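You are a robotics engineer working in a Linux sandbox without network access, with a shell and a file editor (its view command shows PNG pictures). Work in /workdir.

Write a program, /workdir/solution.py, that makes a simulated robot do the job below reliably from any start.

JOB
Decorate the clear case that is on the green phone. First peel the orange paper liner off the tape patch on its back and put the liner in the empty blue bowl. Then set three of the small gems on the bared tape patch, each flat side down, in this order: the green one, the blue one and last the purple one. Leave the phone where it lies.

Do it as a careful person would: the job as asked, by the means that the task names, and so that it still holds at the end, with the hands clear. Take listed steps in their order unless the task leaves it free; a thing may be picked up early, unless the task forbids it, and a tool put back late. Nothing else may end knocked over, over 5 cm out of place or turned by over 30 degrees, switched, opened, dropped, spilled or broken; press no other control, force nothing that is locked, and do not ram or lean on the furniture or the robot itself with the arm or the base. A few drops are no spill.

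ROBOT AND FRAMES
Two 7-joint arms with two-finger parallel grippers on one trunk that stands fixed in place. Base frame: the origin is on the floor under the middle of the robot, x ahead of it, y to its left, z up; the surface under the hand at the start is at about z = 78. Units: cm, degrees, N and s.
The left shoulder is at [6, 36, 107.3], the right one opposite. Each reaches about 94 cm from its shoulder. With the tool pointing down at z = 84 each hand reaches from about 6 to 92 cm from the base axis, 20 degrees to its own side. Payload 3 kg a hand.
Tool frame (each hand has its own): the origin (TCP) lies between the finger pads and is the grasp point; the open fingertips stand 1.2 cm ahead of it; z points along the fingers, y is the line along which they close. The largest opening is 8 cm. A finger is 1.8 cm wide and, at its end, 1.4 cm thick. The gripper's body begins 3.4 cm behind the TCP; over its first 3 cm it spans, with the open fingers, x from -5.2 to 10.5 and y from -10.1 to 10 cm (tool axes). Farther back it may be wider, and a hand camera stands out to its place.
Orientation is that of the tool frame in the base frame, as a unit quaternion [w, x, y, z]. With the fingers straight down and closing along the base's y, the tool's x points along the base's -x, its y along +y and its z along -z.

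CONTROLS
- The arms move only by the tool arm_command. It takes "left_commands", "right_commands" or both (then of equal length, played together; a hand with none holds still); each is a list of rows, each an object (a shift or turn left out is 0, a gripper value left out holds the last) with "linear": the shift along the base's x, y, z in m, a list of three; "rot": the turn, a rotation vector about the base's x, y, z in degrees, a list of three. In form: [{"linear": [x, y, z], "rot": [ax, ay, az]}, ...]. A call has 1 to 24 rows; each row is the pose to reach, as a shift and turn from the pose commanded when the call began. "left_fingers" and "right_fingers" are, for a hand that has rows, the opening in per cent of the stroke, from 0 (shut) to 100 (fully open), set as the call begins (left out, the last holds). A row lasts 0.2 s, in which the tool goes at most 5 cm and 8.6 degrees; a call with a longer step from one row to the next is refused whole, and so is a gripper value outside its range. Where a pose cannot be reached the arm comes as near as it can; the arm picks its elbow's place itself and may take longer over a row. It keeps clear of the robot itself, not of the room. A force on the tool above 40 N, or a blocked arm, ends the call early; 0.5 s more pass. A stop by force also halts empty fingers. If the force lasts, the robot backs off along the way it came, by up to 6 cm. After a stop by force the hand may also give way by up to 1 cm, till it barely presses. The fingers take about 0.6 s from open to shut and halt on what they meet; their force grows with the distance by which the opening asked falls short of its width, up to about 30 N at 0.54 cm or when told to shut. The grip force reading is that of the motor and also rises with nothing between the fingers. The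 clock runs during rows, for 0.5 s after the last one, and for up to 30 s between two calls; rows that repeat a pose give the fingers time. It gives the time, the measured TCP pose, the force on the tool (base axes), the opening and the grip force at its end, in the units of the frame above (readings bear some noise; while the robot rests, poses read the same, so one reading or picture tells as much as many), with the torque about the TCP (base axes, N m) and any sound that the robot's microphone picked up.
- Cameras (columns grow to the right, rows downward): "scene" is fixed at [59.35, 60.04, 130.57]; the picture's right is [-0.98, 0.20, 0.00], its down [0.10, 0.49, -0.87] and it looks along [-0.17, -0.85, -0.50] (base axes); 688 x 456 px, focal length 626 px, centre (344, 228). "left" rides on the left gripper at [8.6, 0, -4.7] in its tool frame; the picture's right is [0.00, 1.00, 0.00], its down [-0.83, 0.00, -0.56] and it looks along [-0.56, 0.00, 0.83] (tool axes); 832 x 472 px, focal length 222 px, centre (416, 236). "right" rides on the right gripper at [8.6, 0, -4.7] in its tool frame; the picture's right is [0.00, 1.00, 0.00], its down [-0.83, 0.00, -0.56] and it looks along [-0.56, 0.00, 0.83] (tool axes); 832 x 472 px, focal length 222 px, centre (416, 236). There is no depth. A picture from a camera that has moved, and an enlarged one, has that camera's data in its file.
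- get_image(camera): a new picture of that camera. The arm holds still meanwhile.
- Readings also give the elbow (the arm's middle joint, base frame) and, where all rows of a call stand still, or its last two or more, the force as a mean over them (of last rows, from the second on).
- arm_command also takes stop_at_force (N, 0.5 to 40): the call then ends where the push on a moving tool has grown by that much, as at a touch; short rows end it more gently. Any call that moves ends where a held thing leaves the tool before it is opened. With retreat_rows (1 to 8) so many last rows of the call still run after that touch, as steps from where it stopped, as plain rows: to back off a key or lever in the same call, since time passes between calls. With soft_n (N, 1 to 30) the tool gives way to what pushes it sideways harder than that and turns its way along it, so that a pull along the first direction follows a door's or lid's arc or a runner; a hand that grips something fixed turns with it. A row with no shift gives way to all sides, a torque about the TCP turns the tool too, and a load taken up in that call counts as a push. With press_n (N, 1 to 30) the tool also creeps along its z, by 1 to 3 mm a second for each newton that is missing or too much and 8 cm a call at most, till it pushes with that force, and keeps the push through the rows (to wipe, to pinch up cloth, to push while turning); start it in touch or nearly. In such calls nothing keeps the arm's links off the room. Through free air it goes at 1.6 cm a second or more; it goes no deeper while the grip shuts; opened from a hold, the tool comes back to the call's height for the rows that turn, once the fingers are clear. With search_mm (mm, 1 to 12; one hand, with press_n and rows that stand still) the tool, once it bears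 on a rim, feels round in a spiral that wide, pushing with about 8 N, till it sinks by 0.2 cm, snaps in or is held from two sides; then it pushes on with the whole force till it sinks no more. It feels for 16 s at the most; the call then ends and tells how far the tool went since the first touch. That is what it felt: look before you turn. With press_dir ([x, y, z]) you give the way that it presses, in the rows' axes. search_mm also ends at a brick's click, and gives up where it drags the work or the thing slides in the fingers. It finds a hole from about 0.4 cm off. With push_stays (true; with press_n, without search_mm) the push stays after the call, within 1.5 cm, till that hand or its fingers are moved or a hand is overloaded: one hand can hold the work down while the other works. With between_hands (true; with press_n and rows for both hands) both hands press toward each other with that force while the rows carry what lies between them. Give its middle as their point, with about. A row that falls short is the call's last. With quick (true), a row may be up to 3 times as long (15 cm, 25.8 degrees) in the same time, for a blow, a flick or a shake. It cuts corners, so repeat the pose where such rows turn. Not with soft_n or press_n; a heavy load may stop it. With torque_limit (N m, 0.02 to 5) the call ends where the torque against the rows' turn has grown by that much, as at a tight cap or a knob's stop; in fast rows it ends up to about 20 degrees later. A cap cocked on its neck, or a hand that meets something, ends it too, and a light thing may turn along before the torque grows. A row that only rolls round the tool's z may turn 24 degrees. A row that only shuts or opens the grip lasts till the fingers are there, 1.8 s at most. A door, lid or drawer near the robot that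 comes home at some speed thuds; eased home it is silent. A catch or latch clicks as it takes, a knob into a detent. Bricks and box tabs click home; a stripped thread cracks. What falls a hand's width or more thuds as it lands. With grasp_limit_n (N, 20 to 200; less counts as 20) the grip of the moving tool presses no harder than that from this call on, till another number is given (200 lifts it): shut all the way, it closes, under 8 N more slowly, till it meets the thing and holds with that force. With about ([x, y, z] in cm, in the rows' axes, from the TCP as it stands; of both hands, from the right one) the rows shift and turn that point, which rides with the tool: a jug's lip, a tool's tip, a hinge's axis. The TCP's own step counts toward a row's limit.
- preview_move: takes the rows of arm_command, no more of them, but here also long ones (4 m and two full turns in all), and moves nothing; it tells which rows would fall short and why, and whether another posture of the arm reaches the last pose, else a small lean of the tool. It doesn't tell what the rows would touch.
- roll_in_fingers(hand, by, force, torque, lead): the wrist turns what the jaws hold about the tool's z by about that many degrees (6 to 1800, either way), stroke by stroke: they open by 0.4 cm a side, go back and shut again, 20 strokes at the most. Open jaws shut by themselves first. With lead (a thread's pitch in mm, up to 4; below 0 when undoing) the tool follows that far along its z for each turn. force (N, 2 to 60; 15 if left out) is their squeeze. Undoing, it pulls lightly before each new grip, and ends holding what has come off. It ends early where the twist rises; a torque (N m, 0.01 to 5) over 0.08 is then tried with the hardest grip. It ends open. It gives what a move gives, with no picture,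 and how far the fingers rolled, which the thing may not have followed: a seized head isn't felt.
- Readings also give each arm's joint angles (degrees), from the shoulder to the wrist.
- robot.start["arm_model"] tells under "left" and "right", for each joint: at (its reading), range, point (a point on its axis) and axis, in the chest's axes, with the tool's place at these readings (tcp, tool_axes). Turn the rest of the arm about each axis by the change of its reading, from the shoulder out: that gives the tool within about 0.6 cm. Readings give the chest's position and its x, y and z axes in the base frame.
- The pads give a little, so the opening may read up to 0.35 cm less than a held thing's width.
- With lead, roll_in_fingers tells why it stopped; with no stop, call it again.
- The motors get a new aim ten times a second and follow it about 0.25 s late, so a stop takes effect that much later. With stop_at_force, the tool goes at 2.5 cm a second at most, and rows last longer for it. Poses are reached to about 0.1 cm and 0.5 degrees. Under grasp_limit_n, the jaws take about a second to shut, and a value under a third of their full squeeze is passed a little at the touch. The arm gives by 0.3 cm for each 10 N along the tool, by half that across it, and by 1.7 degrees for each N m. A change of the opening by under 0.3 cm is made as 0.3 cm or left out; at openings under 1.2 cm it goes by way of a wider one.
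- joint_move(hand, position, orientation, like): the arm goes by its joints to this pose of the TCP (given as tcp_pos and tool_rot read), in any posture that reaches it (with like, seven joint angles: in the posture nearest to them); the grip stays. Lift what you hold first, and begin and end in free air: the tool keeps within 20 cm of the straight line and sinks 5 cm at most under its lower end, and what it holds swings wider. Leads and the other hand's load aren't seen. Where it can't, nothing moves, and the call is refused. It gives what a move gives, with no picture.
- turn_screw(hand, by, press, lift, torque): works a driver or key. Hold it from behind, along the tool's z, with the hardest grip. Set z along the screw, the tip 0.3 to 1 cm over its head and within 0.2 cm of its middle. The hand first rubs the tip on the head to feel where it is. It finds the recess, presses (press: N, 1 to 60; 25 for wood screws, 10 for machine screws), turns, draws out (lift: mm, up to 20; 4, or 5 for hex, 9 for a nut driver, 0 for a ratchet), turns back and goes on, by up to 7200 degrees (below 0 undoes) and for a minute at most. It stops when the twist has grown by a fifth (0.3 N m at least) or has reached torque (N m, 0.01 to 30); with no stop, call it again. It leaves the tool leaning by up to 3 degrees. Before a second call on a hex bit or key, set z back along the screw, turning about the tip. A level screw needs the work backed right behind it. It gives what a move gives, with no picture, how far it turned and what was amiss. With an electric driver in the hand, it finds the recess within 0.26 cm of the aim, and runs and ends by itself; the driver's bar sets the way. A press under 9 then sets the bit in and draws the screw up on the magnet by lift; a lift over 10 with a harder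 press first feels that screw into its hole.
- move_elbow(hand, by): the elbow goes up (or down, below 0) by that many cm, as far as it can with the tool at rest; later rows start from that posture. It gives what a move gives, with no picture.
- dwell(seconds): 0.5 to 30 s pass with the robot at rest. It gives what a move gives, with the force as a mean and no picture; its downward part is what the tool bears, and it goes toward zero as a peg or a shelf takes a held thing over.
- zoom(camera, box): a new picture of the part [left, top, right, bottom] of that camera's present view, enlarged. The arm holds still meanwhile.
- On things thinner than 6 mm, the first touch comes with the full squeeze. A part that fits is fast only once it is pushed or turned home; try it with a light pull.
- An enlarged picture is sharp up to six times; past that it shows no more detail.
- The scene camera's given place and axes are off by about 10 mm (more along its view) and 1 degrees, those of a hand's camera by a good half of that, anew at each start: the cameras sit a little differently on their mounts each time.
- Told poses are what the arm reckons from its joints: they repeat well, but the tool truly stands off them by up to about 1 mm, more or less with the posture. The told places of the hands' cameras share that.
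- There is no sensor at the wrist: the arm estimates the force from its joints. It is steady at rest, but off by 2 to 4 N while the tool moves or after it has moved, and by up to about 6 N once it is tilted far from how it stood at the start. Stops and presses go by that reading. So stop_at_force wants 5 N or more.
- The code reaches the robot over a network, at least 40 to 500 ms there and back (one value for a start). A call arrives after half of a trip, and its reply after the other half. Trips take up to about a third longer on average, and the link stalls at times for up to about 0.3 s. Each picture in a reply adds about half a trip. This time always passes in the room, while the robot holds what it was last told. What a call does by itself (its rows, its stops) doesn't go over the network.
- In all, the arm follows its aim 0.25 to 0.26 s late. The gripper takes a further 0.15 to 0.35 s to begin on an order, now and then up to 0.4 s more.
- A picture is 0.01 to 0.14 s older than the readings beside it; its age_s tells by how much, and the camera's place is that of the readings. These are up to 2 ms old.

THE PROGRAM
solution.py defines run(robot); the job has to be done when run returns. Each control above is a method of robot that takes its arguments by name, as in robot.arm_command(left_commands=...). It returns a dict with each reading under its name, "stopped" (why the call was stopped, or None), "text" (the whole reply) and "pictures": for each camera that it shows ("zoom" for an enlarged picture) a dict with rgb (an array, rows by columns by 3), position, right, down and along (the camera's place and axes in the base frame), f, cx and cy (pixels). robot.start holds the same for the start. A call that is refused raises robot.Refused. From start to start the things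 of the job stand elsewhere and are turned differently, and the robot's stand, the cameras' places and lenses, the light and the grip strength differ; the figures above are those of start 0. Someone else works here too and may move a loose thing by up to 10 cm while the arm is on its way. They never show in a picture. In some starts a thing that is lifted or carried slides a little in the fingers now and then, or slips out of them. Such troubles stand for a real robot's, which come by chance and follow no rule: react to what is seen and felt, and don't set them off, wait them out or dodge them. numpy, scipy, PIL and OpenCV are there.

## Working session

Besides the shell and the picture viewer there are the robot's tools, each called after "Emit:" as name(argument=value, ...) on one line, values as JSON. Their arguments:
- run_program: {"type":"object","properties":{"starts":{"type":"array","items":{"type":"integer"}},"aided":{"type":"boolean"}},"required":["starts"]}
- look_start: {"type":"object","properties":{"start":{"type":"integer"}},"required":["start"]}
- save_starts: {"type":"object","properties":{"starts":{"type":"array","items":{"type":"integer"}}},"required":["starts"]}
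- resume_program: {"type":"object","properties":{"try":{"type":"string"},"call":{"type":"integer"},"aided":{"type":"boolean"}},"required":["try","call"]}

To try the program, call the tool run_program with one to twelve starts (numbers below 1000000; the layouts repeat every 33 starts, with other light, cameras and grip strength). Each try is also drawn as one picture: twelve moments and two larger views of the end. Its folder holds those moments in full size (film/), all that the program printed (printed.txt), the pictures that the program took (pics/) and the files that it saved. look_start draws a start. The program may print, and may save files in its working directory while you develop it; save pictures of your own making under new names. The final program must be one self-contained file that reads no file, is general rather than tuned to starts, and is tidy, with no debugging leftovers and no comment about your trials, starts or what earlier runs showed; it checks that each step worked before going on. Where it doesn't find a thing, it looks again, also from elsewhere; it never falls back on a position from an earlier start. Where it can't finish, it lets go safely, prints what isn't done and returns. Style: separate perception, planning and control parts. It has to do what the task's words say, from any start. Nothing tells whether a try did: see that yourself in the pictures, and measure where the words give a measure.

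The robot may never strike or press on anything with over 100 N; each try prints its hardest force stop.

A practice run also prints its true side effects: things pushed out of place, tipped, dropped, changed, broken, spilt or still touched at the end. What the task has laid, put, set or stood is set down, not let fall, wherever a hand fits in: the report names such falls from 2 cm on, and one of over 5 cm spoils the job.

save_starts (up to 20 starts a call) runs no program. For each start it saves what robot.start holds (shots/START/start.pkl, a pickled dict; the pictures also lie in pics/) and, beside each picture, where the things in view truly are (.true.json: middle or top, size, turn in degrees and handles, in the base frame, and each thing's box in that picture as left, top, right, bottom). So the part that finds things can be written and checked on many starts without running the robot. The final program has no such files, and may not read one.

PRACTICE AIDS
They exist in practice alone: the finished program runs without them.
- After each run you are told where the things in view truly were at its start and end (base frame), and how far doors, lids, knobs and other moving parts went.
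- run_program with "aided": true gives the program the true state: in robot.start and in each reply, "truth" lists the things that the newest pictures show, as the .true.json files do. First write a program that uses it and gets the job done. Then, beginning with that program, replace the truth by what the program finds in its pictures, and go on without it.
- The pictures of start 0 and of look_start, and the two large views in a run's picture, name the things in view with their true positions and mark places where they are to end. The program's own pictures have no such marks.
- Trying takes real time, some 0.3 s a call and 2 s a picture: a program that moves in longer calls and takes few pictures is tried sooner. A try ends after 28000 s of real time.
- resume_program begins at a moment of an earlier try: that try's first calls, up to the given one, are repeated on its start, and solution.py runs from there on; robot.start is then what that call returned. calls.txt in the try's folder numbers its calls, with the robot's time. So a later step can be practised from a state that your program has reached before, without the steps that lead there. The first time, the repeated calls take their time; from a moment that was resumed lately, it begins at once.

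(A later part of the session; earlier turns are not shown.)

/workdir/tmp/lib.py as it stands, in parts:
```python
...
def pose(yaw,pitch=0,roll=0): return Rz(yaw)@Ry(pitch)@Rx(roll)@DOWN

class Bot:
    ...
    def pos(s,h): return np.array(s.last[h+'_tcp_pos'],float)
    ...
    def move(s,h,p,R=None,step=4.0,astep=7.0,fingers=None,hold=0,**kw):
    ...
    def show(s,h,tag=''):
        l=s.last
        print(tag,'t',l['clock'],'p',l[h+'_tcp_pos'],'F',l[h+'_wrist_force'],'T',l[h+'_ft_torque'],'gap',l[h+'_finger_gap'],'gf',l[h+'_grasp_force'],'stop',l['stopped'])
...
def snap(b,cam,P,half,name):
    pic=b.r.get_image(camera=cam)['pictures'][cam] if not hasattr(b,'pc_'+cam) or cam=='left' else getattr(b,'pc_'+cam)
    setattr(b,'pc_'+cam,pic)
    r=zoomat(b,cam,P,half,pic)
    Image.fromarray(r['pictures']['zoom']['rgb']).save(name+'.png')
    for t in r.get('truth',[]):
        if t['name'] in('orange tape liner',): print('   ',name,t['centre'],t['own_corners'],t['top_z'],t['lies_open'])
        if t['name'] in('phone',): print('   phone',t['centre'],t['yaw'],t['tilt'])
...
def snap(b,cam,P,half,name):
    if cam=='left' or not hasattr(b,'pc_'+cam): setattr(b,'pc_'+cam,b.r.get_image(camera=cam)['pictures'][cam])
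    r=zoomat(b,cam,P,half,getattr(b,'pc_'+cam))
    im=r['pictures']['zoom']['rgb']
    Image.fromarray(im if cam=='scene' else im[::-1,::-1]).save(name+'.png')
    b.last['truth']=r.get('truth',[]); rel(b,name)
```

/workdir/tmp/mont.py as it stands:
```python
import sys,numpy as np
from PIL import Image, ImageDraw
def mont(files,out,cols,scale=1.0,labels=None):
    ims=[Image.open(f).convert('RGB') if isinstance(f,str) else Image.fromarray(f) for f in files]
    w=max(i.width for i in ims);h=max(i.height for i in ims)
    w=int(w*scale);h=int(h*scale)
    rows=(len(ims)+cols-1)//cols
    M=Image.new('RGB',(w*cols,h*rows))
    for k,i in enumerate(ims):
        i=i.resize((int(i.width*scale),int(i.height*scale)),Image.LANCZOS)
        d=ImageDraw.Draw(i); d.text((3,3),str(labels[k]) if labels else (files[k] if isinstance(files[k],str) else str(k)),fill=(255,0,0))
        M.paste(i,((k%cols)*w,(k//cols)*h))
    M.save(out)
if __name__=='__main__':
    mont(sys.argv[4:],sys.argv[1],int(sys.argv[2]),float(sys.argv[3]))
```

Emit:
run_program(starts=[0])

```text
start 0: the program ran to its end; ended at 16 s after 8 calls; force stops 0; side effects: none; picture: runs/008_start0/film.png
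truly, at the start (base frame, cm): orange tape liner middle [68.6, -0.1, 79.0], its own corners [[63.1, 2.1, 79.0], [63.5, -3.0, 79.0], [74.0, -2.2, 79.0], [73.6, 2.9, 79.0]], 100% lying open; soaking bowl middle [41.3, -10.8, 81.0], turned 66.0 degrees; flat-back gem middle [61.7, -8.4, 78.2], turned 21.0 degrees; taped case back top [68.7, 0.0, 79.0], turned -86.0 degrees; flat-back gem middle [39.6, 1.8, 78.2], turned 6.0 degrees; flat-back gem middle [55.6, -4.5, 78.2], turned -76.0 degrees; water bead pouch middle [69.7, 11.4, 78.6]; clear phone case middle [69.9, 0.1, 78.5], turned -86.0 degrees; phone middle [69.9, 0.1, 78.5], turned -86.0 degrees; denim phone case middle [72.0, -33.5, 78.9], turned -89.0 degrees; spoon middle [60.5, 36.0, 78.9], turned -82.0 degrees; yellow backdrop board middle [71.5, -38.5, 78.2], turned -91.0 degrees; denim pocket middle [67.2, -46.1, 78.6], its own corners [[63.0, -42.6, 78.5], [62.3, -48.6, 78.5], [67.2, -49.8, 78.8], [68.1, -42.6, 78.7]], 77% lying open; bead bowl middle [74.0, 36.0, 80.8], turned -90.0 degrees; brass jeans button middle [77.0, -46.5, 78.6], turned -90.0 degrees; rubber hand roller middle [90.1, -2.1, 78.8], turned -86.0 degrees
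truly, at the end (base frame, cm): orange tape liner middle [68.6, -0.1, 79.0], its own corners [[63.1, 2.1, 79.0], [63.5, -3.0, 79.0], [74.0, -2.2, 79.0], [73.6, 2.9, 79.0]], 100% lying open; soaking bowl middle [41.3, -10.8, 81.0], turned 66.0 degrees; flat-back gem middle [61.7, -8.4, 78.2], turned 21.0 degrees; taped case back top [68.7, 0.0, 79.0], turned -86.0 degrees; flat-back gem middle [39.6, 1.8, 78.2], turned 6.0 degrees; flat-back gem middle [55.6, -4.5, 78.2], turned -76.0 degrees; clear phone case middle [69.9, 0.1, 78.5], turned -86.0 degrees; phone middle [69.9, 0.1, 78.5], turned -86.0 degrees; water bead pouch middle [69.7, 11.4, 78.6]; rubber roll middle [90.5, -8.5, 79.3], turned to 0.0 degrees (shut 0.0, open 360.0); denim phone case middle [72.0, -33.5, 78.9], turned -89.0 degrees; spoon middle [60.5, 36.0, 78.9], turned -82.0 degrees; rubber hand roller middle [90.1, -2.1, 78.8], turned -86.0 degrees; flat-back gem middle [92.1, -18.1, 78.6], turned -39.0 degrees; gem dish middle [93.5, -20.0, 78.7], turned -90.0 degrees; flat-back gem middle [93.5, -22.3, 78.6], turned -90.0 degrees
truly, parts that move: rubber roll turns from 0 (shut) to 360 (open) degrees: 0 at the start, 0 to 0 on the way, 0 at the end
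[77.5, 90.7, -99.1, 91.7, 90.5, 99.1, 118.8]
right_elbow: [20.79, -6.91, 108.19]
right hand out of reach, approached as far as the arm can: row 1 (row 1: joint 7 at its end (1 is at the shoulder); short by 2.5 cm and 6.0 degrees)
right joints allow a turn about the tool's z of: [0.0, -320.0]
chest position: [0.01, 0.0, 107.29]
chest axes: [[1.0, 0.0, 0.0], [0.0, 1.0, 0.0], [0.0, 0.0, 1.0]]
  NOTE ['left hand out of reach, approached as far as the arm can: row 8 (row 8: the arm would meet the other arm; short by 3.4 cm and 0.0 degrees)']
clock: 15.5
left_tcp_pos: [50.6, 9.74, 90.71]
left_tool_rot: [0.0, -0.023, 1.0, 0.001]
left_wrist_force: [0.7, -1.9, -0.7]
left_ft_torque: [0.17, 0.01, 0.18]
left_finger_gap: 0.0
left_grasp_force: 23.8
left_joint angles: [-17.1, 13.9, 47.0, 133.3, -16.5, 38.3, 44.8]
left_elbow: [20.19, 34.11, 136.6]
left hand out of reach, approached as far as the arm can: row 8 (row 8: the arm would meet the other arm; short by 3.4 cm and 0.0 degrees)
right_tcp_pos: [68.15, -10.37, 93.52]
right_tool_rot: [0.0, 0.917, 0.399, 0.0]
right_wrist_force: [-0.2, -0.8, 0.8]
right_ft_torque: [0.04, -0.06, -0.04]
right_finger_gap: 0.0
right_grasp_force: 18.2
right_joint angles: [77.5, 90.7, -99.0, 91.7, 90.4, 99.1, 118.8]
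right_elbow: [20.79, -6.91, 108.19]
left joints allow a turn about the tool's z of: [280.0, 0.0]
chest position: [0.01, 0.0, 107.29]
chest axes: [[1.0, -0.0001, 0.0], [0.0001, 1.0, 0.0], [0.0, 0.0, 1.0]]
  NOTE ['left hand out of reach, approached as far as the arm can: row 1 (row 1: the arm would meet the other arm; short by 3.8 cm and 0.0 degrees)']
clock: 16.4
left_tcp_pos: [50.6, 9.75, 90.71]
left_tool_rot: [0.0, -0.023, 1.0, 0.0]
left_wrist_force: [0.4, -2.0, -0.5]
left_ft_torque: [0.2, 0.01, 0.14]
left_finger_gap: 0.0
left_grasp_force: 23.8
left_joint angles: [-17.1, 13.9, 47.0, 133.3, -16.4, 38.3, 44.7]
left_elbow: [20.19, 34.11, 136.6]
left hand out of reach, approached as far as the arm can: row 1 (row 1: the arm would meet the other arm; short by 3.8 cm and 0.0 degrees)
right_tcp_pos: [68.14, -10.3, 93.52]
right_tool_rot: [0.0, 0.917, 0.399, 0.0]
right_wrist_force: [-0.4, -0.8, 0.6]
right_ft_torque: [0.06, -0.07, -0.03]
right_finger_gap: 0.0
right_grasp_force: 18.8
right_joint angles: [77.5, 90.6, -99.0, 91.7, 90.4, 99.1, 118.8]
right_elbow: [20.79, -6.91, 108.19]
left joints allow a turn about the tool's z of: [280.0, 0.0]
chest position: [0.01, 0.0, 107.29]
chest axes: [[1.0, 0.0, 0.0], [0.0, 1.0, 0.0], [0.0, 0.0, 1.0]]
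```

```bash
cd /workdir && grep -v -E "force|torque|gap|chest|clock" $(ls -d runs/* | tail -1)/printed.txt | cut -c1-600
```

```text
left_tcp_pos: [55.0, 15.01, 100.02]
left_tool_rot: [0.0, 0.0, 1.0, 0.0]
left_joint angles: [17.7, 2.3, 5.5, 126.8, -0.3, 50.9, 23.4]
left_elbow: [14.81, 32.41, 138.49]
right_tcp_pos: [59.99, -20.0, 100.01]
right_tool_rot: [0.001, 0.707, 0.707, -0.003]
right_joint angles: [7.8, 7.3, 8.9, 120.4, -1.7, 52.7, 107.7]
right_elbow: [17.81, -33.1, 137.6]
right joints allow a turn about the tool's z of: [10.0, -320.0]
  NOTE ['right hand out of reach, approached as far as the arm can: row 7 (row 7: joint 7 at its end (1 is at the shoulder); short by 1.1 cm and 3.0 degrees)']
left_tcp_pos: [55.01, 15.01, 100.01]
left_tool_rot: [0.0, 0.0, 1.0, 0.0]
left_joint angles: [17.7, 2.3, 5.5, 126.8, -0.3, 50.9, 23.4]
left_elbow: [14.81, 32.41, 138.49]
right_tcp_pos: [68.11, -10.39, 93.52]
right_tool_rot: [0.0, 0.917, 0.399, 0.0]
right_joint angles: [77.5, 90.8, -99.1, 91.8, 90.5, 99.2, 118.6]
right_elbow: [20.79, -6.91, 108.19]
right hand out of reach, approached as far as the arm can: row 7 (row 7: joint 7 at its end (1 is at the shoulder); short by 1.1 cm and 3.0 degrees)
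right joints allow a turn about the tool's z of: [0.0, -320.0]
left_tcp_pos: [54.98, 35.05, 100.03]
left_tool_rot: [0.0, 0.001, 1.0, -0.002]
left_joint angles: [6.6, -4.7, -5.5, 135.3, -0.3, 49.3, 1.3]
left_elbow: [11.69, 36.1, 139.52]
right_tcp_pos: [68.11, -10.39, 93.52]
right_tool_rot: [-0.001, 0.917, 0.399, 0.0]
right_joint angles: [77.5, 90.7, -99.1, 91.8, 90.5, 99.1, 118.7]
right_elbow: [20.79, -6.91, 108.19]
left joints allow a turn about the tool's z of: [210.0, -110.0]
  NOTE ['right hand out of reach, approached as far as the arm can: row 1 (row 1: joint 7 at its end (1 is at the shoulder); short by 2.0 cm and 6.0 degrees)']
left_tcp_pos: [54.99, 35.02, 100.01]
left_tool_rot: [0.0, 0.0, 1.0, 0.0]
left_joint angles: [6.6, -4.6, -5.4, 135.3, -0.6, 49.3, 1.6]
left_elbow: [11.69, 36.1, 139.52]
right_tcp_pos: [68.15, -10.32, 93.52]
right_tool_rot: [0.0, 0.917, 0.399, 0.0]
right_joint angles: [77.5, 90.7, -99.1, 91.7, 90.5, 99.1, 118.8]
right_elbow: [20.79, -6.91, 108.19]
right hand out of reach, approached as far as the arm can: row 1 (row 1: joint 7 at its end (1 is at the shoulder); short by 2.0 cm and 6.0 degrees)
right joints allow a turn about the tool's z of: [0.0, -320.0]
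  NOTE ['right hand out of reach, approached as far as the arm can: row 1 (row 1: joint 7 at its end (1 is at the shoulder); short by 2.5 cm and 6.0 degrees)']
left_tcp_pos: [54.99, 35.02, 100.01]
left_tool_rot: [0.0, 0.0, 1.0, 0.0]
left_joint angles: [6.6, -4.6, -5.4, 135.3, -0.6, 49.3, 1.6]
left_elbow: [11.69, 36.1, 139.52]
right_tcp_pos: [68.14, -10.31, 93.52]
right_tool_rot: [0.0, 0.917, 0.399, 0.0]
right_joint angles: [77.5, 90.7, -99.1, 91.7, 90.5, 99.1, 118.8]
right_elbow: [20.79, -6.91, 108.19]
right hand out of reach, approached as far as the arm can: row 1 (row 1: joint 7 at its end (1 is at the shoulder); short by 2.5 cm and 6.0 degrees)
right joints allow a turn about the tool's z of: [0.0, -320.0]
  NOTE ['left hand out of reach, approached as far as the arm can: row 8 (row 8: the arm would meet the other arm; short by 3.4 cm and 0.0 degrees)']
left_tcp_pos: [50.6, 9.74, 90.71]
left_tool_rot: [0.0, -0.023, 1.0, 0.001]
left_joint angles: [-17.1, 13.9, 47.0, 133.3, -16.5, 38.3, 44.8]
left_elbow: [20.19, 34.11, 136.6]
left hand out of reach, approached as far as the arm can: row 8 (row 8: the arm would meet the other arm; short by 3.4 cm and 0.0 degrees)
right_tcp_pos: [68.15, -10.37, 93.52]
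right_tool_rot: [0.0, 0.917, 0.399, 0.0]
right_joint angles: [77.5, 90.7, -99.0, 91.7, 90.4, 99.1, 118.8]
right_elbow: [20.79, -6.91, 108.19]
left joints allow a turn about the tool's z of: [280.0, 0.0]
  NOTE ['left hand out of reach, approached as far as the arm can: row 1 (row 1: the arm would meet the other arm; short by 3.8 cm and 0.0 degrees)']
left_tcp_pos: [50.6, 9.75, 90.71]
left_tool_rot: [0.0, -0.023, 1.0, 0.0]
left_joint angles: [-17.1, 13.9, 47.0, 133.3, -16.4, 38.3, 44.7]
left_elbow: [20.19, 34.11, 136.6]
left hand out of reach, approached as far as the arm can: row 1 (row 1: the arm would meet the other arm; short by 3.8 cm and 0.0 degrees)
right_tcp_pos: [68.14, -10.3, 93.52]
right_tool_rot: [0.0, 0.917, 0.399, 0.0]
right_joint angles: [77.5, 90.6, -99.0, 91.7, 90.4, 99.1, 118.8]
right_elbow: [20.79, -6.91, 108.19]
left joints allow a turn about the tool's z of: [280.0, 0.0]
```

```bash
cd /workdir && cat > tmp/e1.py <<'E'
def run(robot):
    b=Bot(robot)
    c=np.array([68.6,-0.1,79.0]); u=np.array([np.cos(np.radians(4)),np.sin(np.radians(4)),0]); v=np.array([-u[1],u[0],0])
    b.move('left',[50,25,100])
    h=c+7.8*u-1.0*v
    b.move('right',[60,-20,100],pose(90),fingers=0)
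    b.move('right',h+[0,0,8],pose(184))
    b.move('right',h+[0,0,1.8])
    b.move('right',h+[0,0,0.5],step=0.1,stop_at_force=5)
    b.move('right',b.cmd['right'][0],hold=6,press_n=20,push_stays=True); b.show('right')
    k=0
    g=c-4.8*u
    b.move('left',g+[-10,5,8],pose(4,-10),fingers=0)
    b.move('left',g+[0,0,1.9]); b.show('left')
    if np.linalg.norm(b.pos('left')-g)>3: return
    b.move('left',g+[0,0,0.5],step=0.05,stop_at_force=5); b.show('left','touch')
    p=b.cmd['left'][0]
    b.move('left',p-[0,0,0.2],hold=3); b.show('left','press')
    snap(b,'left',g,140,f'a{k}');k+=1
    p=b.cmd['left'][0]
    for j in range(3):
        b.move('left',p+u*0.4*(j+1),step=0.05,hold=3); b.show('left','drag');b.show('right')
        snap(b,'left',g,140,f'a{k}');k+=1
    b.move('left',b.cmd['left'][0]+[-2,0,3]); b.show('left','up')
    snap(b,'left',g,140,f'a{k}');k+=1
E
cat tmp/lib.py tmp/e1.py > solution.py
```

```text
(no output)
```

Emit:
run_program(starts=[0], aided=true)

```text
start 0: the program ran to its end; ended at 18 s after 8 calls; force stops 0; side effects: case is still touched; picture: runs/009_start0/film.png
truly, at the start (base frame, cm): orange tape liner middle [68.6, -0.1, 79.0], its own corners [[63.1, 2.1, 79.0], [63.5, -3.0, 79.0], [74.0, -2.2, 79.0], [73.6, 2.9, 79.0]], 100% lying open; soaking bowl middle [41.3, -10.8, 81.0], turned 66.0 degrees; flat-back gem middle [61.7, -8.4, 78.2], turned 21.0 degrees; taped case back top [68.7, 0.0, 79.0], turned -86.0 degrees; flat-back gem middle [39.6, 1.8, 78.2], turned 6.0 degrees; flat-back gem middle [55.6, -4.5, 78.2], turned -76.0 degrees; water bead pouch middle [69.7, 11.4, 78.6]; clear phone case middle [69.9, 0.1, 78.5], turned -86.0 degrees; phone middle [69.9, 0.1, 78.5], turned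 -86.0 degrees; denim phone case middle [72.0, -33.5, 78.9], turned -89.0 degrees; spoon middle [60.5, 36.0, 78.9], turned -82.0 degrees; yellow backdrop board middle [71.5, -38.5, 78.2], turned -91.0 degrees; denim pocket middle [67.2, -46.1, 78.6], its own corners [[63.0, -42.6, 78.5], [62.3, -48.6, 78.5], [67.2, -49.8, 78.8], [68.1, -42.6, 78.7]], 77% lying open; bead bowl middle [74.0, 36.0, 80.8], turned -90.0 degrees; brass jeans button middle [77.0, -46.5, 78.6], turned -90.0 degrees; rubber hand roller middle [90.1, -2.1, 78.8], turned -86.0 degrees
truly, at the end (base frame, cm): orange tape liner middle [68.7, 0.0, 79.0], its own corners [[63.3, 2.2, 79.0], [63.7, -3.0, 79.0], [74.1, -2.1, 79.0], [73.7, 3.0, 79.0]], 100% lying open; soaking bowl middle [41.3, -10.8, 81.0], turned 66.0 degrees; flat-back gem middle [61.7, -8.4, 78.2], turned 21.0 degrees; taped case back top [68.9, 0.1, 79.0], turned -85.0 degrees; flat-back gem middle [39.6, 1.8, 78.2], turned 6.0 degrees; flat-back gem middle [55.6, -4.5, 78.2], turned -76.0 degrees; phone middle [70.1, 0.1, 78.5], turned -85.0 degrees; clear phone case middle [70.1, 0.1, 78.5], turned -85.0 degrees; rubber hand roller middle [90.1, -2.1, 78.8], turned -86.0 degrees; water bead pouch middle [69.7, 11.4, 78.6]; rubber roll middle [90.5, -8.5, 79.3], turned to 0.0 degrees (shut 0.0, open 360.0); flat-back gem middle [92.1, -18.1, 78.6], turned -39.0 degrees; gem dish middle [93.5, -20.0, 78.7], turned -90.0 degrees; double-sided tape roll middle [102.5, -2.0, 80.5], turned -90.0 degrees; flat-back gem middle [93.5, -22.3, 78.6], turned -90.0 degrees; sponge middle [103.0, 11.0, 79.6]
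truly, parts that move: rubber roll turns from 0 (shut) to 360 (open) degrees: 0 at the start, 0 to 0 on the way, 0 at the end
 t 14.1 p [76.59, -0.46, 80.23] F [-8.7, -5.6, 20.6] T [0.11, 0.06, 0.25] gap 0.0 gf 18.5 stop None
  NOTE ['left hand out of reach, approached as far as the arm can: row 2 (row 2: the arm would meet the other arm; short by 3.5 cm and 0.0 degrees)']
 t 17.6 p [56.03, 3.38, 85.61] F [0.8, -0.7, 0.7] T [0.09, 0.09, 0.16] gap 0.0 gf 23.3 stop None
```

```bash
cd /workdir && cat >> tmp/lib.py <<'E'
def rowto(b,h,p,R):
    p0,R0=b.cmd[h]
    return {'linear':[float(x) for x in (np.array(p)-p0)/100],'rot':[float(x) for x in Rot.from_matrix(R@R0.T).as_rotvec(degrees=True)]}
E
cat > tmp/e1.py <<'E'
def run(robot):
    b=Bot(robot)
    c=np.array([68.6,-0.1,79.0]); u=np.array([np.cos(np.radians(4)),np.sin(np.radians(4)),0]); v=np.array([-u[1],u[0],0])
    b.move('left',[55,25,95],pose(-50),fingers=0)
    b.move('right',[70,-25,95],pose(120),fingers=0)
    h=c+7.6*u-2.2*v+[0,0,1.2]
    for name,g in (('corner-',c-4.8*u-2*v+[0,0,1.2]),('mid',c-4.8*u+[0,0,1.2]),('corner+',c-4.8*u+2*v+[0,0,1.2])):
      for ly,lt in ((-86,0),(-86,15),(-56,0),(-56,15),(-41,0),(-41,15),(-131,0)):
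        out=[]
        for ry,rt in ((94,20),(124,20),(139,20),(154,20)):
            r=robot.preview_move(left_commands=[rowto(b,'left',g,pose(ly,-lt))],right_commands=[rowto(b,'right',h,pose(ry,-rt))])
            out.append(r['text'].replace('\n',' | '))
        if name=='corner-' and ly==-86 and lt==0: print(out[0]); print(r.keys())
        import re
        print(name,ly,lt,[re.findall(r'short by ([\d.]+) cm',o)[:2] for o in out])
E
cat tmp/lib.py tmp/e1.py > solution.py
```

```text
(no output)
```

Emit:
run_program(starts=[0], aided=true)

```text
start 0: the program ran to its end; ended at 24 s after 86 calls; force stops 0; side effects: none; picture: runs/010_start0/film.png
truly, at the start (base frame, cm): orange tape liner middle [68.6, -0.1, 79.0], its own corners [[63.1, 2.1, 79.0], [63.5, -3.0, 79.0], [74.0, -2.2, 79.0], [73.6, 2.9, 79.0]], 100% lying open; soaking bowl middle [41.3, -10.8, 81.0], turned 66.0 degrees; flat-back gem middle [61.7, -8.4, 78.2], turned 21.0 degrees; taped case back top [68.7, 0.0, 79.0], turned -86.0 degrees; flat-back gem middle [39.6, 1.8, 78.2], turned 6.0 degrees; flat-back gem middle [55.6, -4.5, 78.2], turned -76.0 degrees; water bead pouch middle [69.7, 11.4, 78.6]; clear phone case middle [69.9, 0.1, 78.5], turned -86.0 degrees; phone middle [69.9, 0.1, 78.5], turned -86.0 degrees; denim phone case middle [72.0, -33.5, 78.9], turned -89.0 degrees; spoon middle [60.5, 36.0, 78.9], turned -82.0 degrees; yellow backdrop board middle [71.5, -38.5, 78.2], turned -91.0 degrees; denim pocket middle [67.2, -46.1, 78.6], its own corners [[63.0, -42.6, 78.5], [62.3, -48.6, 78.5], [67.2, -49.8, 78.8], [68.1, -42.6, 78.7]], 77% lying open; bead bowl middle [74.0, 36.0, 80.8], turned -90.0 degrees; brass jeans button middle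 [77.0, -46.5, 78.6], turned -90.0 degrees; rubber hand roller middle [90.1, -2.1, 78.8], turned -86.0 degrees
truly, at the end (base frame, cm): orange tape liner middle [68.6, -0.1, 79.0], its own corners [[63.1, 2.1, 79.0], [63.5, -3.0, 79.0], [74.0, -2.2, 79.0], [73.6, 2.9, 79.0]], 100% lying open; soaking bowl middle [41.3, -10.8, 81.0], turned 66.0 degrees; flat-back gem middle [61.7, -8.4, 78.2], turned 21.0 degrees; taped case back top [68.7, 0.0, 79.0], turned -86.0 degrees; flat-back gem middle [39.6, 1.8, 78.2], turned 6.0 degrees; flat-back gem middle [55.6, -4.5, 78.2], turned -76.0 degrees; denim phone case middle [72.0, -33.5, 78.9], turned -89.0 degrees; spoon middle [60.5, 36.0, 78.9], turned -82.0 degrees; yellow backdrop board middle [71.5, -38.5, 78.2], turned -91.0 degrees; water bead pouch middle [69.7, 11.4, 78.6]; bead bowl middle [74.0, 36.0, 80.8], turned -90.0 degrees; denim pocket middle [67.2, -46.1, 78.6], its own corners [[63.0, -42.6, 78.5], [62.3, -48.6, 78.5], [67.2, -49.8, 78.8], [68.1, -42.6, 78.7]], 77% lying open; brass jeans button middle [77.0, -46.5, 78.6], turned -90.0 degrees; flat-back gem middle [92.1, -18.1, 78.6], turned -39.0 degrees; flat-back gem middle [93.5, -22.3, 78.6], turned -90.0 degrees; gem dish middle [93.5, -20.0, 78.7], turned -90.0 degrees
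left hand would fall short: row 1 (row 1: the arm would meet the other arm; short by 2.5 cm and 3.0 degrees; another posture of the arm reaches the last pose) | right hand would fall short: row 1 (row 1: the arm would meet the other arm; short by 1.1 cm and 1.0 degrees; another posture of the arm reaches the last pose)
dict_keys(['stopped', 'text', 'left hand would fall short', 'right hand would fall short', 'truth', 'pictures'])
corner- -86 0 [['2.5', '1.1'], ['5.5'], ['3.8', '2.0'], ['5.4', '3.2']]
corner- -86 15 [['1.3'], ['1.2'], ['1.2'], ['3.2']]
corner- -56 0 [['2.5', '1.1'], ['5.5'], ['3.9', '2.0'], ['5.4', '3.2']]
corner- -56 15 [['1.3'], [], ['1.2'], ['3.2']]
corner- -41 0 [['2.5', '1.1'], ['5.5'], ['3.9', '2.0'], ['5.4', '3.2']]
corner- -41 15 [['1.3'], [], ['1.2'], ['3.2']]
corner- -131 0 [['3.7', '1.1'], ['3.3', '1.1'], ['5.1', '3.7'], ['5.4', '3.5']]
mid -86 0 [['3.5'], ['3.7'], ['3.4', '2.8'], ['3.8', '3.2']]
mid -86 15 [[], [], ['1.2'], ['3.2']]
mid -56 0 [['3.5'], ['3.8'], ['3.4', '2.9'], ['3.8', '3.2']]
mid -56 15 [['1.1'], [], ['1.2'], ['3.2']]
mid -41 0 [['3.5'], ['3.8'], ['3.4', '3.0'], ['4.0', '3.2']]
mid -41 15 [['1.0'], [], ['1.2'], ['3.2']]
mid -131 0 [['4.7'], ['3.7'], ['3.5', '2.0'], ['3.8', '3.1']]
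corner+ -86 0 [['3.3'], ['2.3'], ['2.1', '1.2'], ['1.7', '3.3']]
corner+ -86 15 [[], [], ['1.2'], ['3.3']]
corner+ -56 0 [['3.3'], ['2.3'], ['2.1', '1.2'], ['1.7', '3.3']]
corner+ -56 15 [[], [], ['1.2'], ['3.3']]
corner+ -41 0 [['3.3'], ['2.3'], ['2.1', '1.2'], ['1.8', '3.3']]
corner+ -41 15 [[], [], ['1.2'], ['3.3']]
corner+ -131 0 [['2.2'], ['1.1'], ['1.1', '1.2'], ['1.9', '3.1']]
```

```bash
cd /workdir && cat > tmp/e1.py <<'E'
def run(robot):
    b=Bot(robot)
    c=np.array([68.6,-0.1,79.0]); u=np.array([np.cos(np.radians(4)),np.sin(np.radians(4)),0]); v=np.array([-u[1],u[0],0])
    b.move('left',[55,25,95],pose(-50),fingers=0)
    b.move('right',[70,-25,95],pose(120),fingers=0)
    h=c+7.3*u-1.8*v
    b.move('right',h+[0,0,8],pose(120,-20))
    b.move('right',h+[0,0,2.0])
    b.move('right',h+[0,0,0.5],step=0.1,stop_at_force=5)
    b.move('right',b.cmd['right'][0],hold=6,press_n=20,push_stays=True); b.show('right')
    k=0
    g=c-5.0*u+0.5*v
    b.move('left',g+[0,5,8],pose(-86,-17),fingers=0)
    b.move('left',g+[0,0,2.0]); b.show('left')
    if np.linalg.norm(b.pos('left')-g)>3: return
    b.move('left',g+[0,0,0.5],step=0.05,stop_at_force=5); b.show('left','touch')
    p=b.cmd['left'][0]
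    b.move('left',p-[0,0,0.2],hold=3); b.show('left','press')
    snap(b,'left',g,140,f'a{k}');k+=1
    p=b.cmd['left'][0]
    for j in range(4):
        b.move('left',p+u*0.5*(j+1),step=0.05,hold=3); b.show('left','drag');b.show('right')
        snap(b,'left',g,140,f'a{k}');k+=1
    b.move('left',b.cmd['left'][0]+[-2,1,3]); b.show('left','up')
    snap(b,'left',g,140,f'a{k}');k+=1
E
cat tmp/lib.py tmp/e1.py > solution.py
```

```text
(no output)
```

Emit:
run_program(starts=[0], aided=true)

```text
start 0: the program ran to its end; ended at 40 s after 27 calls; force stops 0; side effects: case is still touched; picture: runs/011_start0/film.png
truly, at the start (base frame, cm): orange tape liner middle [68.6, -0.1, 79.0], its own corners [[63.1, 2.1, 79.0], [63.5, -3.0, 79.0], [74.0, -2.2, 79.0], [73.6, 2.9, 79.0]], 100% lying open; soaking bowl middle [41.3, -10.8, 81.0], turned 66.0 degrees; flat-back gem middle [61.7, -8.4, 78.2], turned 21.0 degrees; taped case back top [68.7, 0.0, 79.0], turned -86.0 degrees; flat-back gem middle [39.6, 1.8, 78.2], turned 6.0 degrees; flat-back gem middle [55.6, -4.5, 78.2], turned -76.0 degrees; water bead pouch middle [69.7, 11.4, 78.6]; clear phone case middle [69.9, 0.1, 78.5], turned -86.0 degrees; phone middle [69.9, 0.1, 78.5], turned -86.0 degrees; denim phone case middle [72.0, -33.5, 78.9], turned -89.0 degrees; spoon middle [60.5, 36.0, 78.9], turned -82.0 degrees; yellow backdrop board middle [71.5, -38.5, 78.2], turned -91.0 degrees; denim pocket middle [67.2, -46.1, 78.6], its own corners [[63.0, -42.6, 78.5], [62.3, -48.6, 78.5], [67.2, -49.8, 78.8], [68.1, -42.6, 78.7]], 77% lying open; bead bowl middle [74.0, 36.0, 80.8], turned -90.0 degrees; brass jeans button middle [77.0, -46.5, 78.6], turned -90.0 degrees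; rubber hand roller middle [90.1, -2.1, 78.8], turned -86.0 degrees
truly, at the end (base frame, cm): orange tape liner middle [68.7, 0.0, 79.0], its own corners [[63.3, 2.2, 79.0], [63.7, -2.9, 79.0], [74.2, -2.1, 79.0], [73.7, 3.0, 79.0]], 100% lying open; soaking bowl middle [41.3, -10.8, 81.0], turned 66.0 degrees; flat-back gem middle [61.7, -8.4, 78.2], turned 21.0 degrees; taped case back top [68.9, 0.1, 79.0], turned -85.0 degrees; flat-back gem middle [39.6, 1.8, 78.2], turned 6.0 degrees; flat-back gem middle [55.6, -4.5, 78.2], turned -76.0 degrees; phone volume up key middle [74.1, -3.2, 78.5], slid to -0.0 (shut 0.0, open 0.0); volume up key cover middle [74.2, -3.5, 78.5], slid to -0.0 (shut 0.0, open 0.1); phone volume down key middle [72.8, -3.3, 78.5], slid to -0.0 (shut 0.0, open 0.0); volume down key cover middle [72.8, -3.6, 78.5], slid to -0.0 (shut 0.0, open 0.1); phone power key middle [73.1, 4.1, 78.5], slid to -0.0 (shut 0.0, open 0.0); phone middle [70.1, 0.2, 78.5], turned -85.0 degrees; power key cover middle [73.1, 4.4, 78.5], slid to -0.0 (shut 0.0, open 0.1); clear phone case middle [70.1, 0.2, 78.5], turned -85.0 degrees; water bead pouch middle [69.7, 11.4, 78.6]; rubber hand roller middle [90.1, -2.1, 78.8], turned -86.0 degrees
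truly, parts that move: rubber roll turns from 0 (shut) to 360 (open) degrees: 0 at the start, 0 to 0 on the way, 0 at the end; phone power key slides from 0 (shut) to 0 (open) mm: -0 at the start, -0 to -0 on the way, -0 at the end; power key cover slides from 0 (shut) to 1 (open) mm: -0 at the start, -0 to -0 on the way, -0 at the end; phone volume up key slides from 0 (shut) to 0 (open) mm: -0 at the start, -0 to -0 on the way, -0 at the end; volume up key cover slides from 0 (shut) to 1 (open) mm: -0 at the start, -0 to -0 on the way, -0 at the end; phone volume down key slides from 0 (shut) to 0 (open) mm: -0 at the start, -0 to -0 on the way, -0 at the end; volume down key cover slides from 0 (shut) to 1 (open) mm: -0 at the start, -0 to -0 on the way, -0 at the end
 t 14.8 p [76.12, -1.24, 80.44] F [-3.9, -7.7, 19.4] T [-0.08, -0.01, 0.13] gap 0.0 gf 23.6 stop None
 t 18.0 p [63.58, 0.3, 81.2] F [-0.2, 6.1, 4.2] T [-0.27, -0.47, 0.7] gap 0.0 gf 23.3 stop None
touch t 19.9 p [63.46, 0.12, 80.99] F [-2.9, 2.4, 2.8] T [0.06, -0.19, 0.38] gap 0.0 gf 23.8 stop stopped in row 6 (left hand): the force on the tool changed by as much as was asked (hand on the other arm); the commanded pose now lies on the row's line, as far along as the tool got
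press t 21.4 p [63.5, 0.17, 80.94] F [-3.9, 5.5, 4.8] T [-0.13, -0.63, 0.62] gap 0.0 gf 23.6 stop None
     a0 phone [70.1, 0.1, 78.5] -86.0 0 liner rel [[-6.7, 2.0, 0.5], [-6.3, -3.1, 0.5], [4.1, -2.3, 0.5], [3.7, 2.8, 0.5]] top 79.0 open 1.0
drag t 25.8 p [63.83, 0.27, 80.79] F [-6.6, 7.1, 5.8] T [-0.36, -0.72, 0.63] gap 0.0 gf 23.7 stop None
 t 25.8 p [76.28, -1.35, 80.45] F [6.7, -4.1, 18.3] T [0.26, 0.42, 0.13] gap 0.0 gf 23.6 stop None
     a1 phone [70.1, 0.1, 78.5] -86.0 0 liner rel [[-6.7, 2.0, 0.5], [-6.3, -3.1, 0.5], [4.1, -2.3, 0.5], [3.7, 2.8, 0.5]] top 79.0 open 1.0
drag t 29.9 p [64.36, 0.4, 80.66] F [-11.3, 9.5, 2.7] T [-0.66, -1.03, 0.98] gap 0.0 gf 23.2 stop None
 t 29.9 p [76.29, -1.36, 80.45] F [8.2, -3.8, 17.8] T [0.48, 0.61, 0.07] gap 0.0 gf 23.1 stop None
     a2 phone [70.1, 0.1, 78.5] -86.0 0 liner rel [[-6.7, 2.0, 0.5], [-6.3, -3.1, 0.5], [4.1, -2.3, 0.5], [3.7, 2.8, 0.5]] top 79.0 open 1.0
drag t 34.2 p [64.64, 0.44, 80.57] F [-13.8, 10.5, 2.3] T [-0.56, -1.01, 1.14] gap 0.0 gf 23.8 stop None
 t 34.2 p [76.3, -1.38, 80.46] F [9.9, -3.6, 17.4] T [0.6, 0.77, 0.01] gap 0.0 gf 23.4 stop None
     a3 phone [70.1, 0.1, 78.5] -86.0 0 liner rel [[-6.7, 2.0, 0.5], [-6.3, -3.1, 0.5], [4.1, -2.3, 0.5], [3.7, 2.8, 0.5]] top 79.0 open 1.0
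  NOTE ['left hand out of reach, approached as far as the arm can: row 9 (row 9: the arm would meet the other arm; short by 0.3 cm and 0.0 degrees)']
drag t 37.9 p [64.78, 0.45, 80.54] F [-12.7, 11.3, 1.5] T [-0.73, -0.85, 1.28] gap 0.0 gf 23.4 stop None
 t 37.9 p [76.3, -1.37, 80.47] F [7.4, -5.9, 17.6] T [0.6, 0.78, -0.02] gap 0.0 gf 23.3 stop None
     a4 phone [70.1, 0.1, 78.5] -86.0 0 liner rel [[-6.7, 2.0, 0.5], [-6.3, -3.1, 0.5], [4.1, -2.3, 0.5], [3.7, 2.8, 0.5]] top 79.0 open 1.0
up t 39.7 p [63.1, 1.2, 83.72] F [1.9, -0.5, 1.8] T [0.29, 0.1, -0.05] gap 0.0 gf 23.1 stop None
     a5 phone [70.1, 0.2, 78.5] -85.0 0 liner rel [[-6.8, 2.0, 0.5], [-6.4, -3.1, 0.5], [4.1, -2.3, 0.5], [3.6, 2.8, 0.5]] top 79.0 open 1.0
```

```bash
cd /workdir && ls runs/011_start0/film; python3 tmp/mont.py tmp/m1.png 2 1 runs/011_start0/film/07* runs/011_start0/a3.png runs/011_start0/pics/000_scene.png shots/13/pics/000_scene.png
```

```text
00_0s.png
01_7s.png
02_7s.png
03_13s.png
04_18s.png
05_18s.png
06_26s.png
07_26s.png
08_34s.png
09_40s.png
10_40s.png
11_40s.png
```

View /workdir/tmp/m1.png

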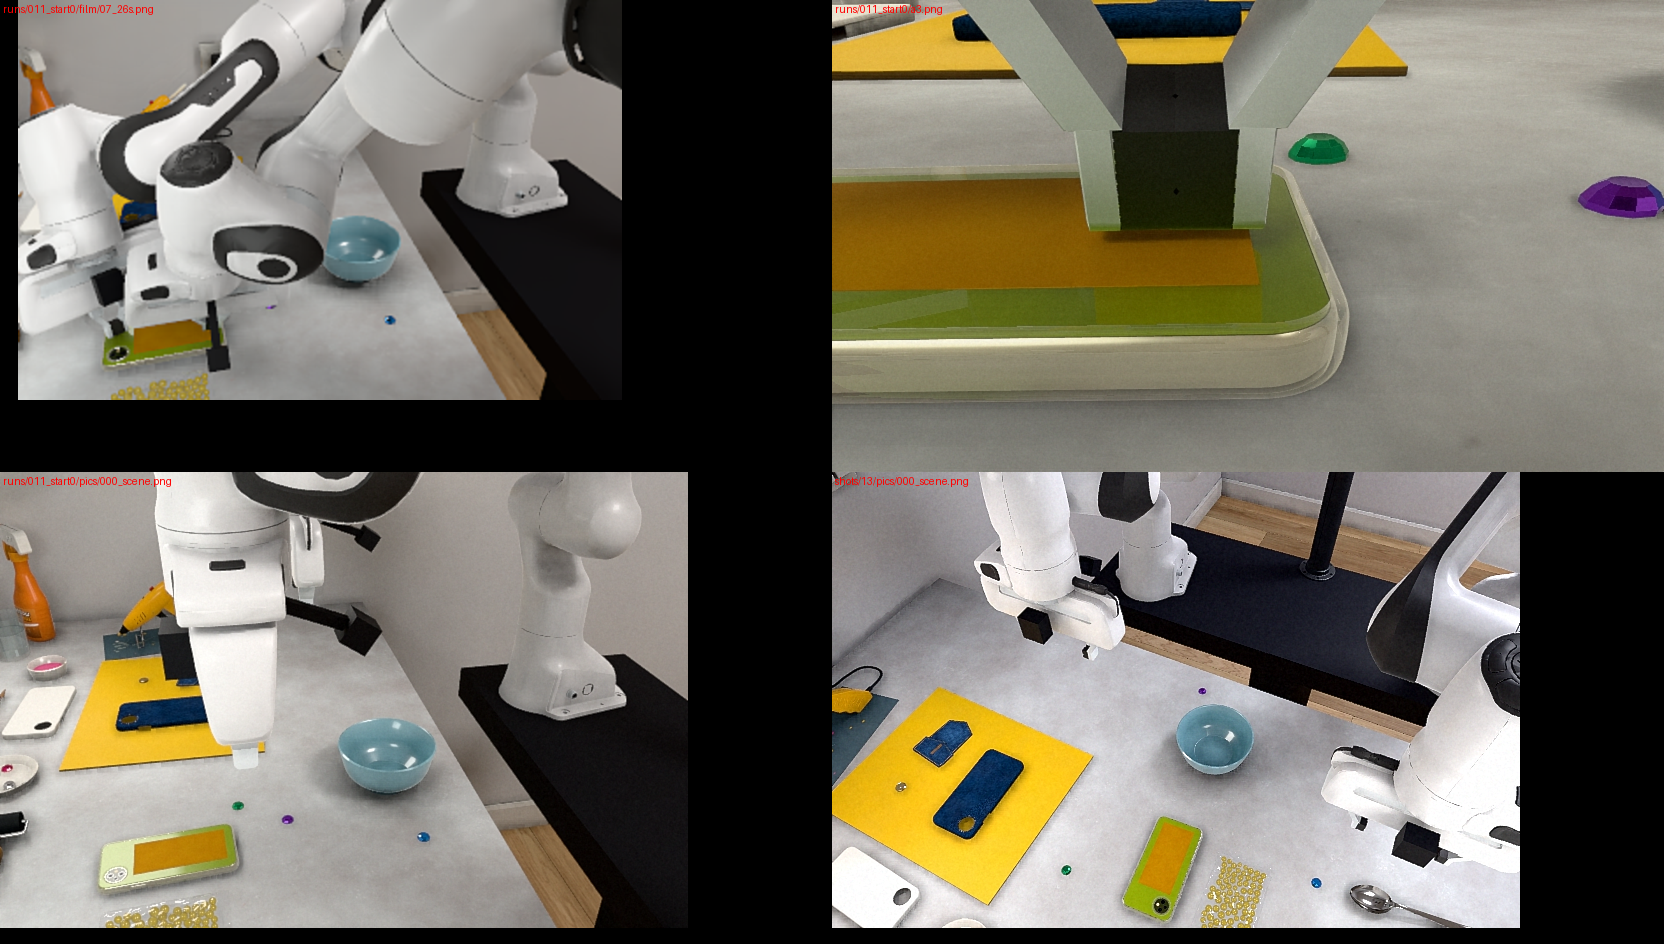

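```bash
cd /workdir && cat > tmp/e1.py <<'E'
def run(robot):
    b=Bot(robot)
    c=np.array([68.6,-0.1,79.0]); u=np.array([np.cos(np.radians(4)),np.sin(np.radians(4)),0]); v=np.array([-u[1],u[0],0])
    k=0
    for s in (-1,1):
        g=c+s*4.5*u
        b.move('left',g+[0,0,8],pose(-86,-17))
        b.move('left',g+[0,0,2.0])
        snap(b,'left',c+s*5.2*u+2.5*v,70,f'a{k}');k+=1
        snap(b,'left',c+s*5.2*u-2.5*v,70,f'a{k}');k+=1
    b.move('left',c+[0,0,8],pose(4,-17))
    b.move('left',c-3*u+[0,0,2.0])
    snap(b,'left',c-5.2*u+1.5*v,80,f'a{k}');k+=1
    snap(b,'left',c-5.2*u-1.5*v,80,f'a{k}');k+=1
E
cat tmp/lib.py tmp/e1.py > solution.py
```

```text
(no output)
```

Emit:
run_program(starts=[0], aided=true)

```text
start 0: the program ran to its end; ended at 16 s after 18 calls; force stops 0; side effects: none; picture: runs/012_start0/film.png
truly, at the start (base frame, cm): orange tape liner middle [68.6, -0.1, 79.0], its own corners [[63.1, 2.1, 79.0], [63.5, -3.0, 79.0], [74.0, -2.2, 79.0], [73.6, 2.9, 79.0]], 100% lying open; soaking bowl middle [41.3, -10.8, 81.0], turned 66.0 degrees; flat-back gem middle [61.7, -8.4, 78.2], turned 21.0 degrees; taped case back top [68.7, 0.0, 79.0], turned -86.0 degrees; flat-back gem middle [39.6, 1.8, 78.2], turned 6.0 degrees; flat-back gem middle [55.6, -4.5, 78.2], turned -76.0 degrees; water bead pouch middle [69.7, 11.4, 78.6]; clear phone case middle [69.9, 0.1, 78.5], turned -86.0 degrees; phone middle [69.9, 0.1, 78.5], turned -86.0 degrees; denim phone case middle [72.0, -33.5, 78.9], turned -89.0 degrees; spoon middle [60.5, 36.0, 78.9], turned -82.0 degrees; yellow backdrop board middle [71.5, -38.5, 78.2], turned -91.0 degrees; denim pocket middle [67.2, -46.1, 78.6], its own corners [[63.0, -42.6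, 78.5], [62.3, -48.6, 78.5], [67.2, -49.8, 78.8], [68.1, -42.6, 78.7]], 77% lying open; bead bowl middle [74.0, 36.0, 80.8], turned -90.0 degrees; brass jeans button middle [77.0, -46.5, 78.6], turned -90.0 degrees; rubber hand roller middle [90.1, -2.1, 78.8], turned -86.0 degrees
truly, at the end (base frame, cm): orange tape liner middle [68.6, -0.1, 79.0], its own corners [[63.1, 2.1, 79.0], [63.5, -3.0, 79.0], [74.0, -2.2, 79.0], [73.6, 2.9, 79.0]], 100% lying open; soaking bowl middle [41.3, -10.8, 81.0], turned 66.0 degrees; flat-back gem middle [61.7, -8.4, 78.2], turned 21.0 degrees; taped case back top [68.7, 0.0, 79.0], turned -86.0 degrees; flat-back gem middle [39.6, 1.8, 78.2], turned 6.0 degrees; flat-back gem middle [55.6, -4.5, 78.2], turned -76.0 degrees; clear phone case middle [69.9, 0.1, 78.5], turned -86.0 degrees; phone middle [69.9, 0.1, 78.5], turned -86.0 degrees; water bead pouch middle [69.7, 11.4, 78.6]; rubber hand roller middle [90.1, -2.1, 78.8], turned -86.0 degrees; rubber roll middle [90.5, -8.5, 79.3], turned to 0.0 degrees (shut 0.0, open 360.0); denim phone case middle [72.0, -33.5, 78.9], turned -89.0 degrees; flat-back gem middle [92.1, -18.1, 78.6], turned -39.0 degrees; yellow backdrop board middle [71.5, -38.5, 78.2], turned -91.0 degrees; gem dish middle [93.5, -20.0, 78.7], turned -90.0 degrees; denim pocket middle [67.2, -46.1, 78.6], its own corners [[63.0, -42.6, 78.5], [62.3, -48.6, 78.5], [67.2, -49.8, 78.8], [68.1, -42.6, 78.7]], 77% lying open
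truly, parts that move: rubber roll turns from 0 (shut) to 360 (open) degrees: 0 at the start, 0 to 0 on the way, 0 at the end; phone power key slides from 0 (shut) to 0 (open) mm: -0 at the start, -0 to -0 on the way, -0 at the end; power key cover slides from 0 (shut) to 1 (open) mm: -0 at the start, -0 to -0 on the way, -0 at the end
     a0 phone [69.9, 0.1, 78.5] -86.0 0 liner rel [[-6.8, 2.0, 0.5], [-6.4, -3.1, 0.5], [4.1, -2.3, 0.5], [3.7, 2.8, 0.5]] top 79.0 open 1.0
     a1 phone [69.9, 0.1, 78.5] -86.0 0 liner rel [[-6.8, 2.0, 0.5], [-6.4, -3.1, 0.5], [4.1, -2.3, 0.5], [3.7, 2.8, 0.5]] top 79.0 open 1.0
     a2 phone [69.9, 0.1, 78.5] -86.0 0 liner rel [[-6.8, 2.0, 0.5], [-6.4, -3.1, 0.5], [4.1, -2.3, 0.5], [3.7, 2.8, 0.5]] top 79.0 open 1.0
     a3 phone [69.9, 0.1, 78.5] -86.0 0 liner rel [[-6.8, 2.0, 0.5], [-6.4, -3.1, 0.5], [4.1, -2.3, 0.5], [3.7, 2.8, 0.5]] top 79.0 open 1.0
     a4 phone [69.9, 0.1, 78.5] -86.0 0 liner rel [[-6.8, 2.0, 0.5], [-6.4, -3.1, 0.5], [4.1, -2.3, 0.5], [3.7, 2.8, 0.5]] top 79.0 open 1.0
     a5 phone [69.9, 0.1, 78.5] -86.0 0 liner rel [[-6.8, 2.0, 0.5], [-6.4, -3.1, 0.5], [4.1, -2.3, 0.5], [3.7, 2.8, 0.5]] top 79.0 open 1.0
```

```bash
cd /workdir && python3 tmp/mont.py tmp/m1.png 2 1 $(ls -d runs/* | tail -1)/a?.png
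```

```text
(no output)
```

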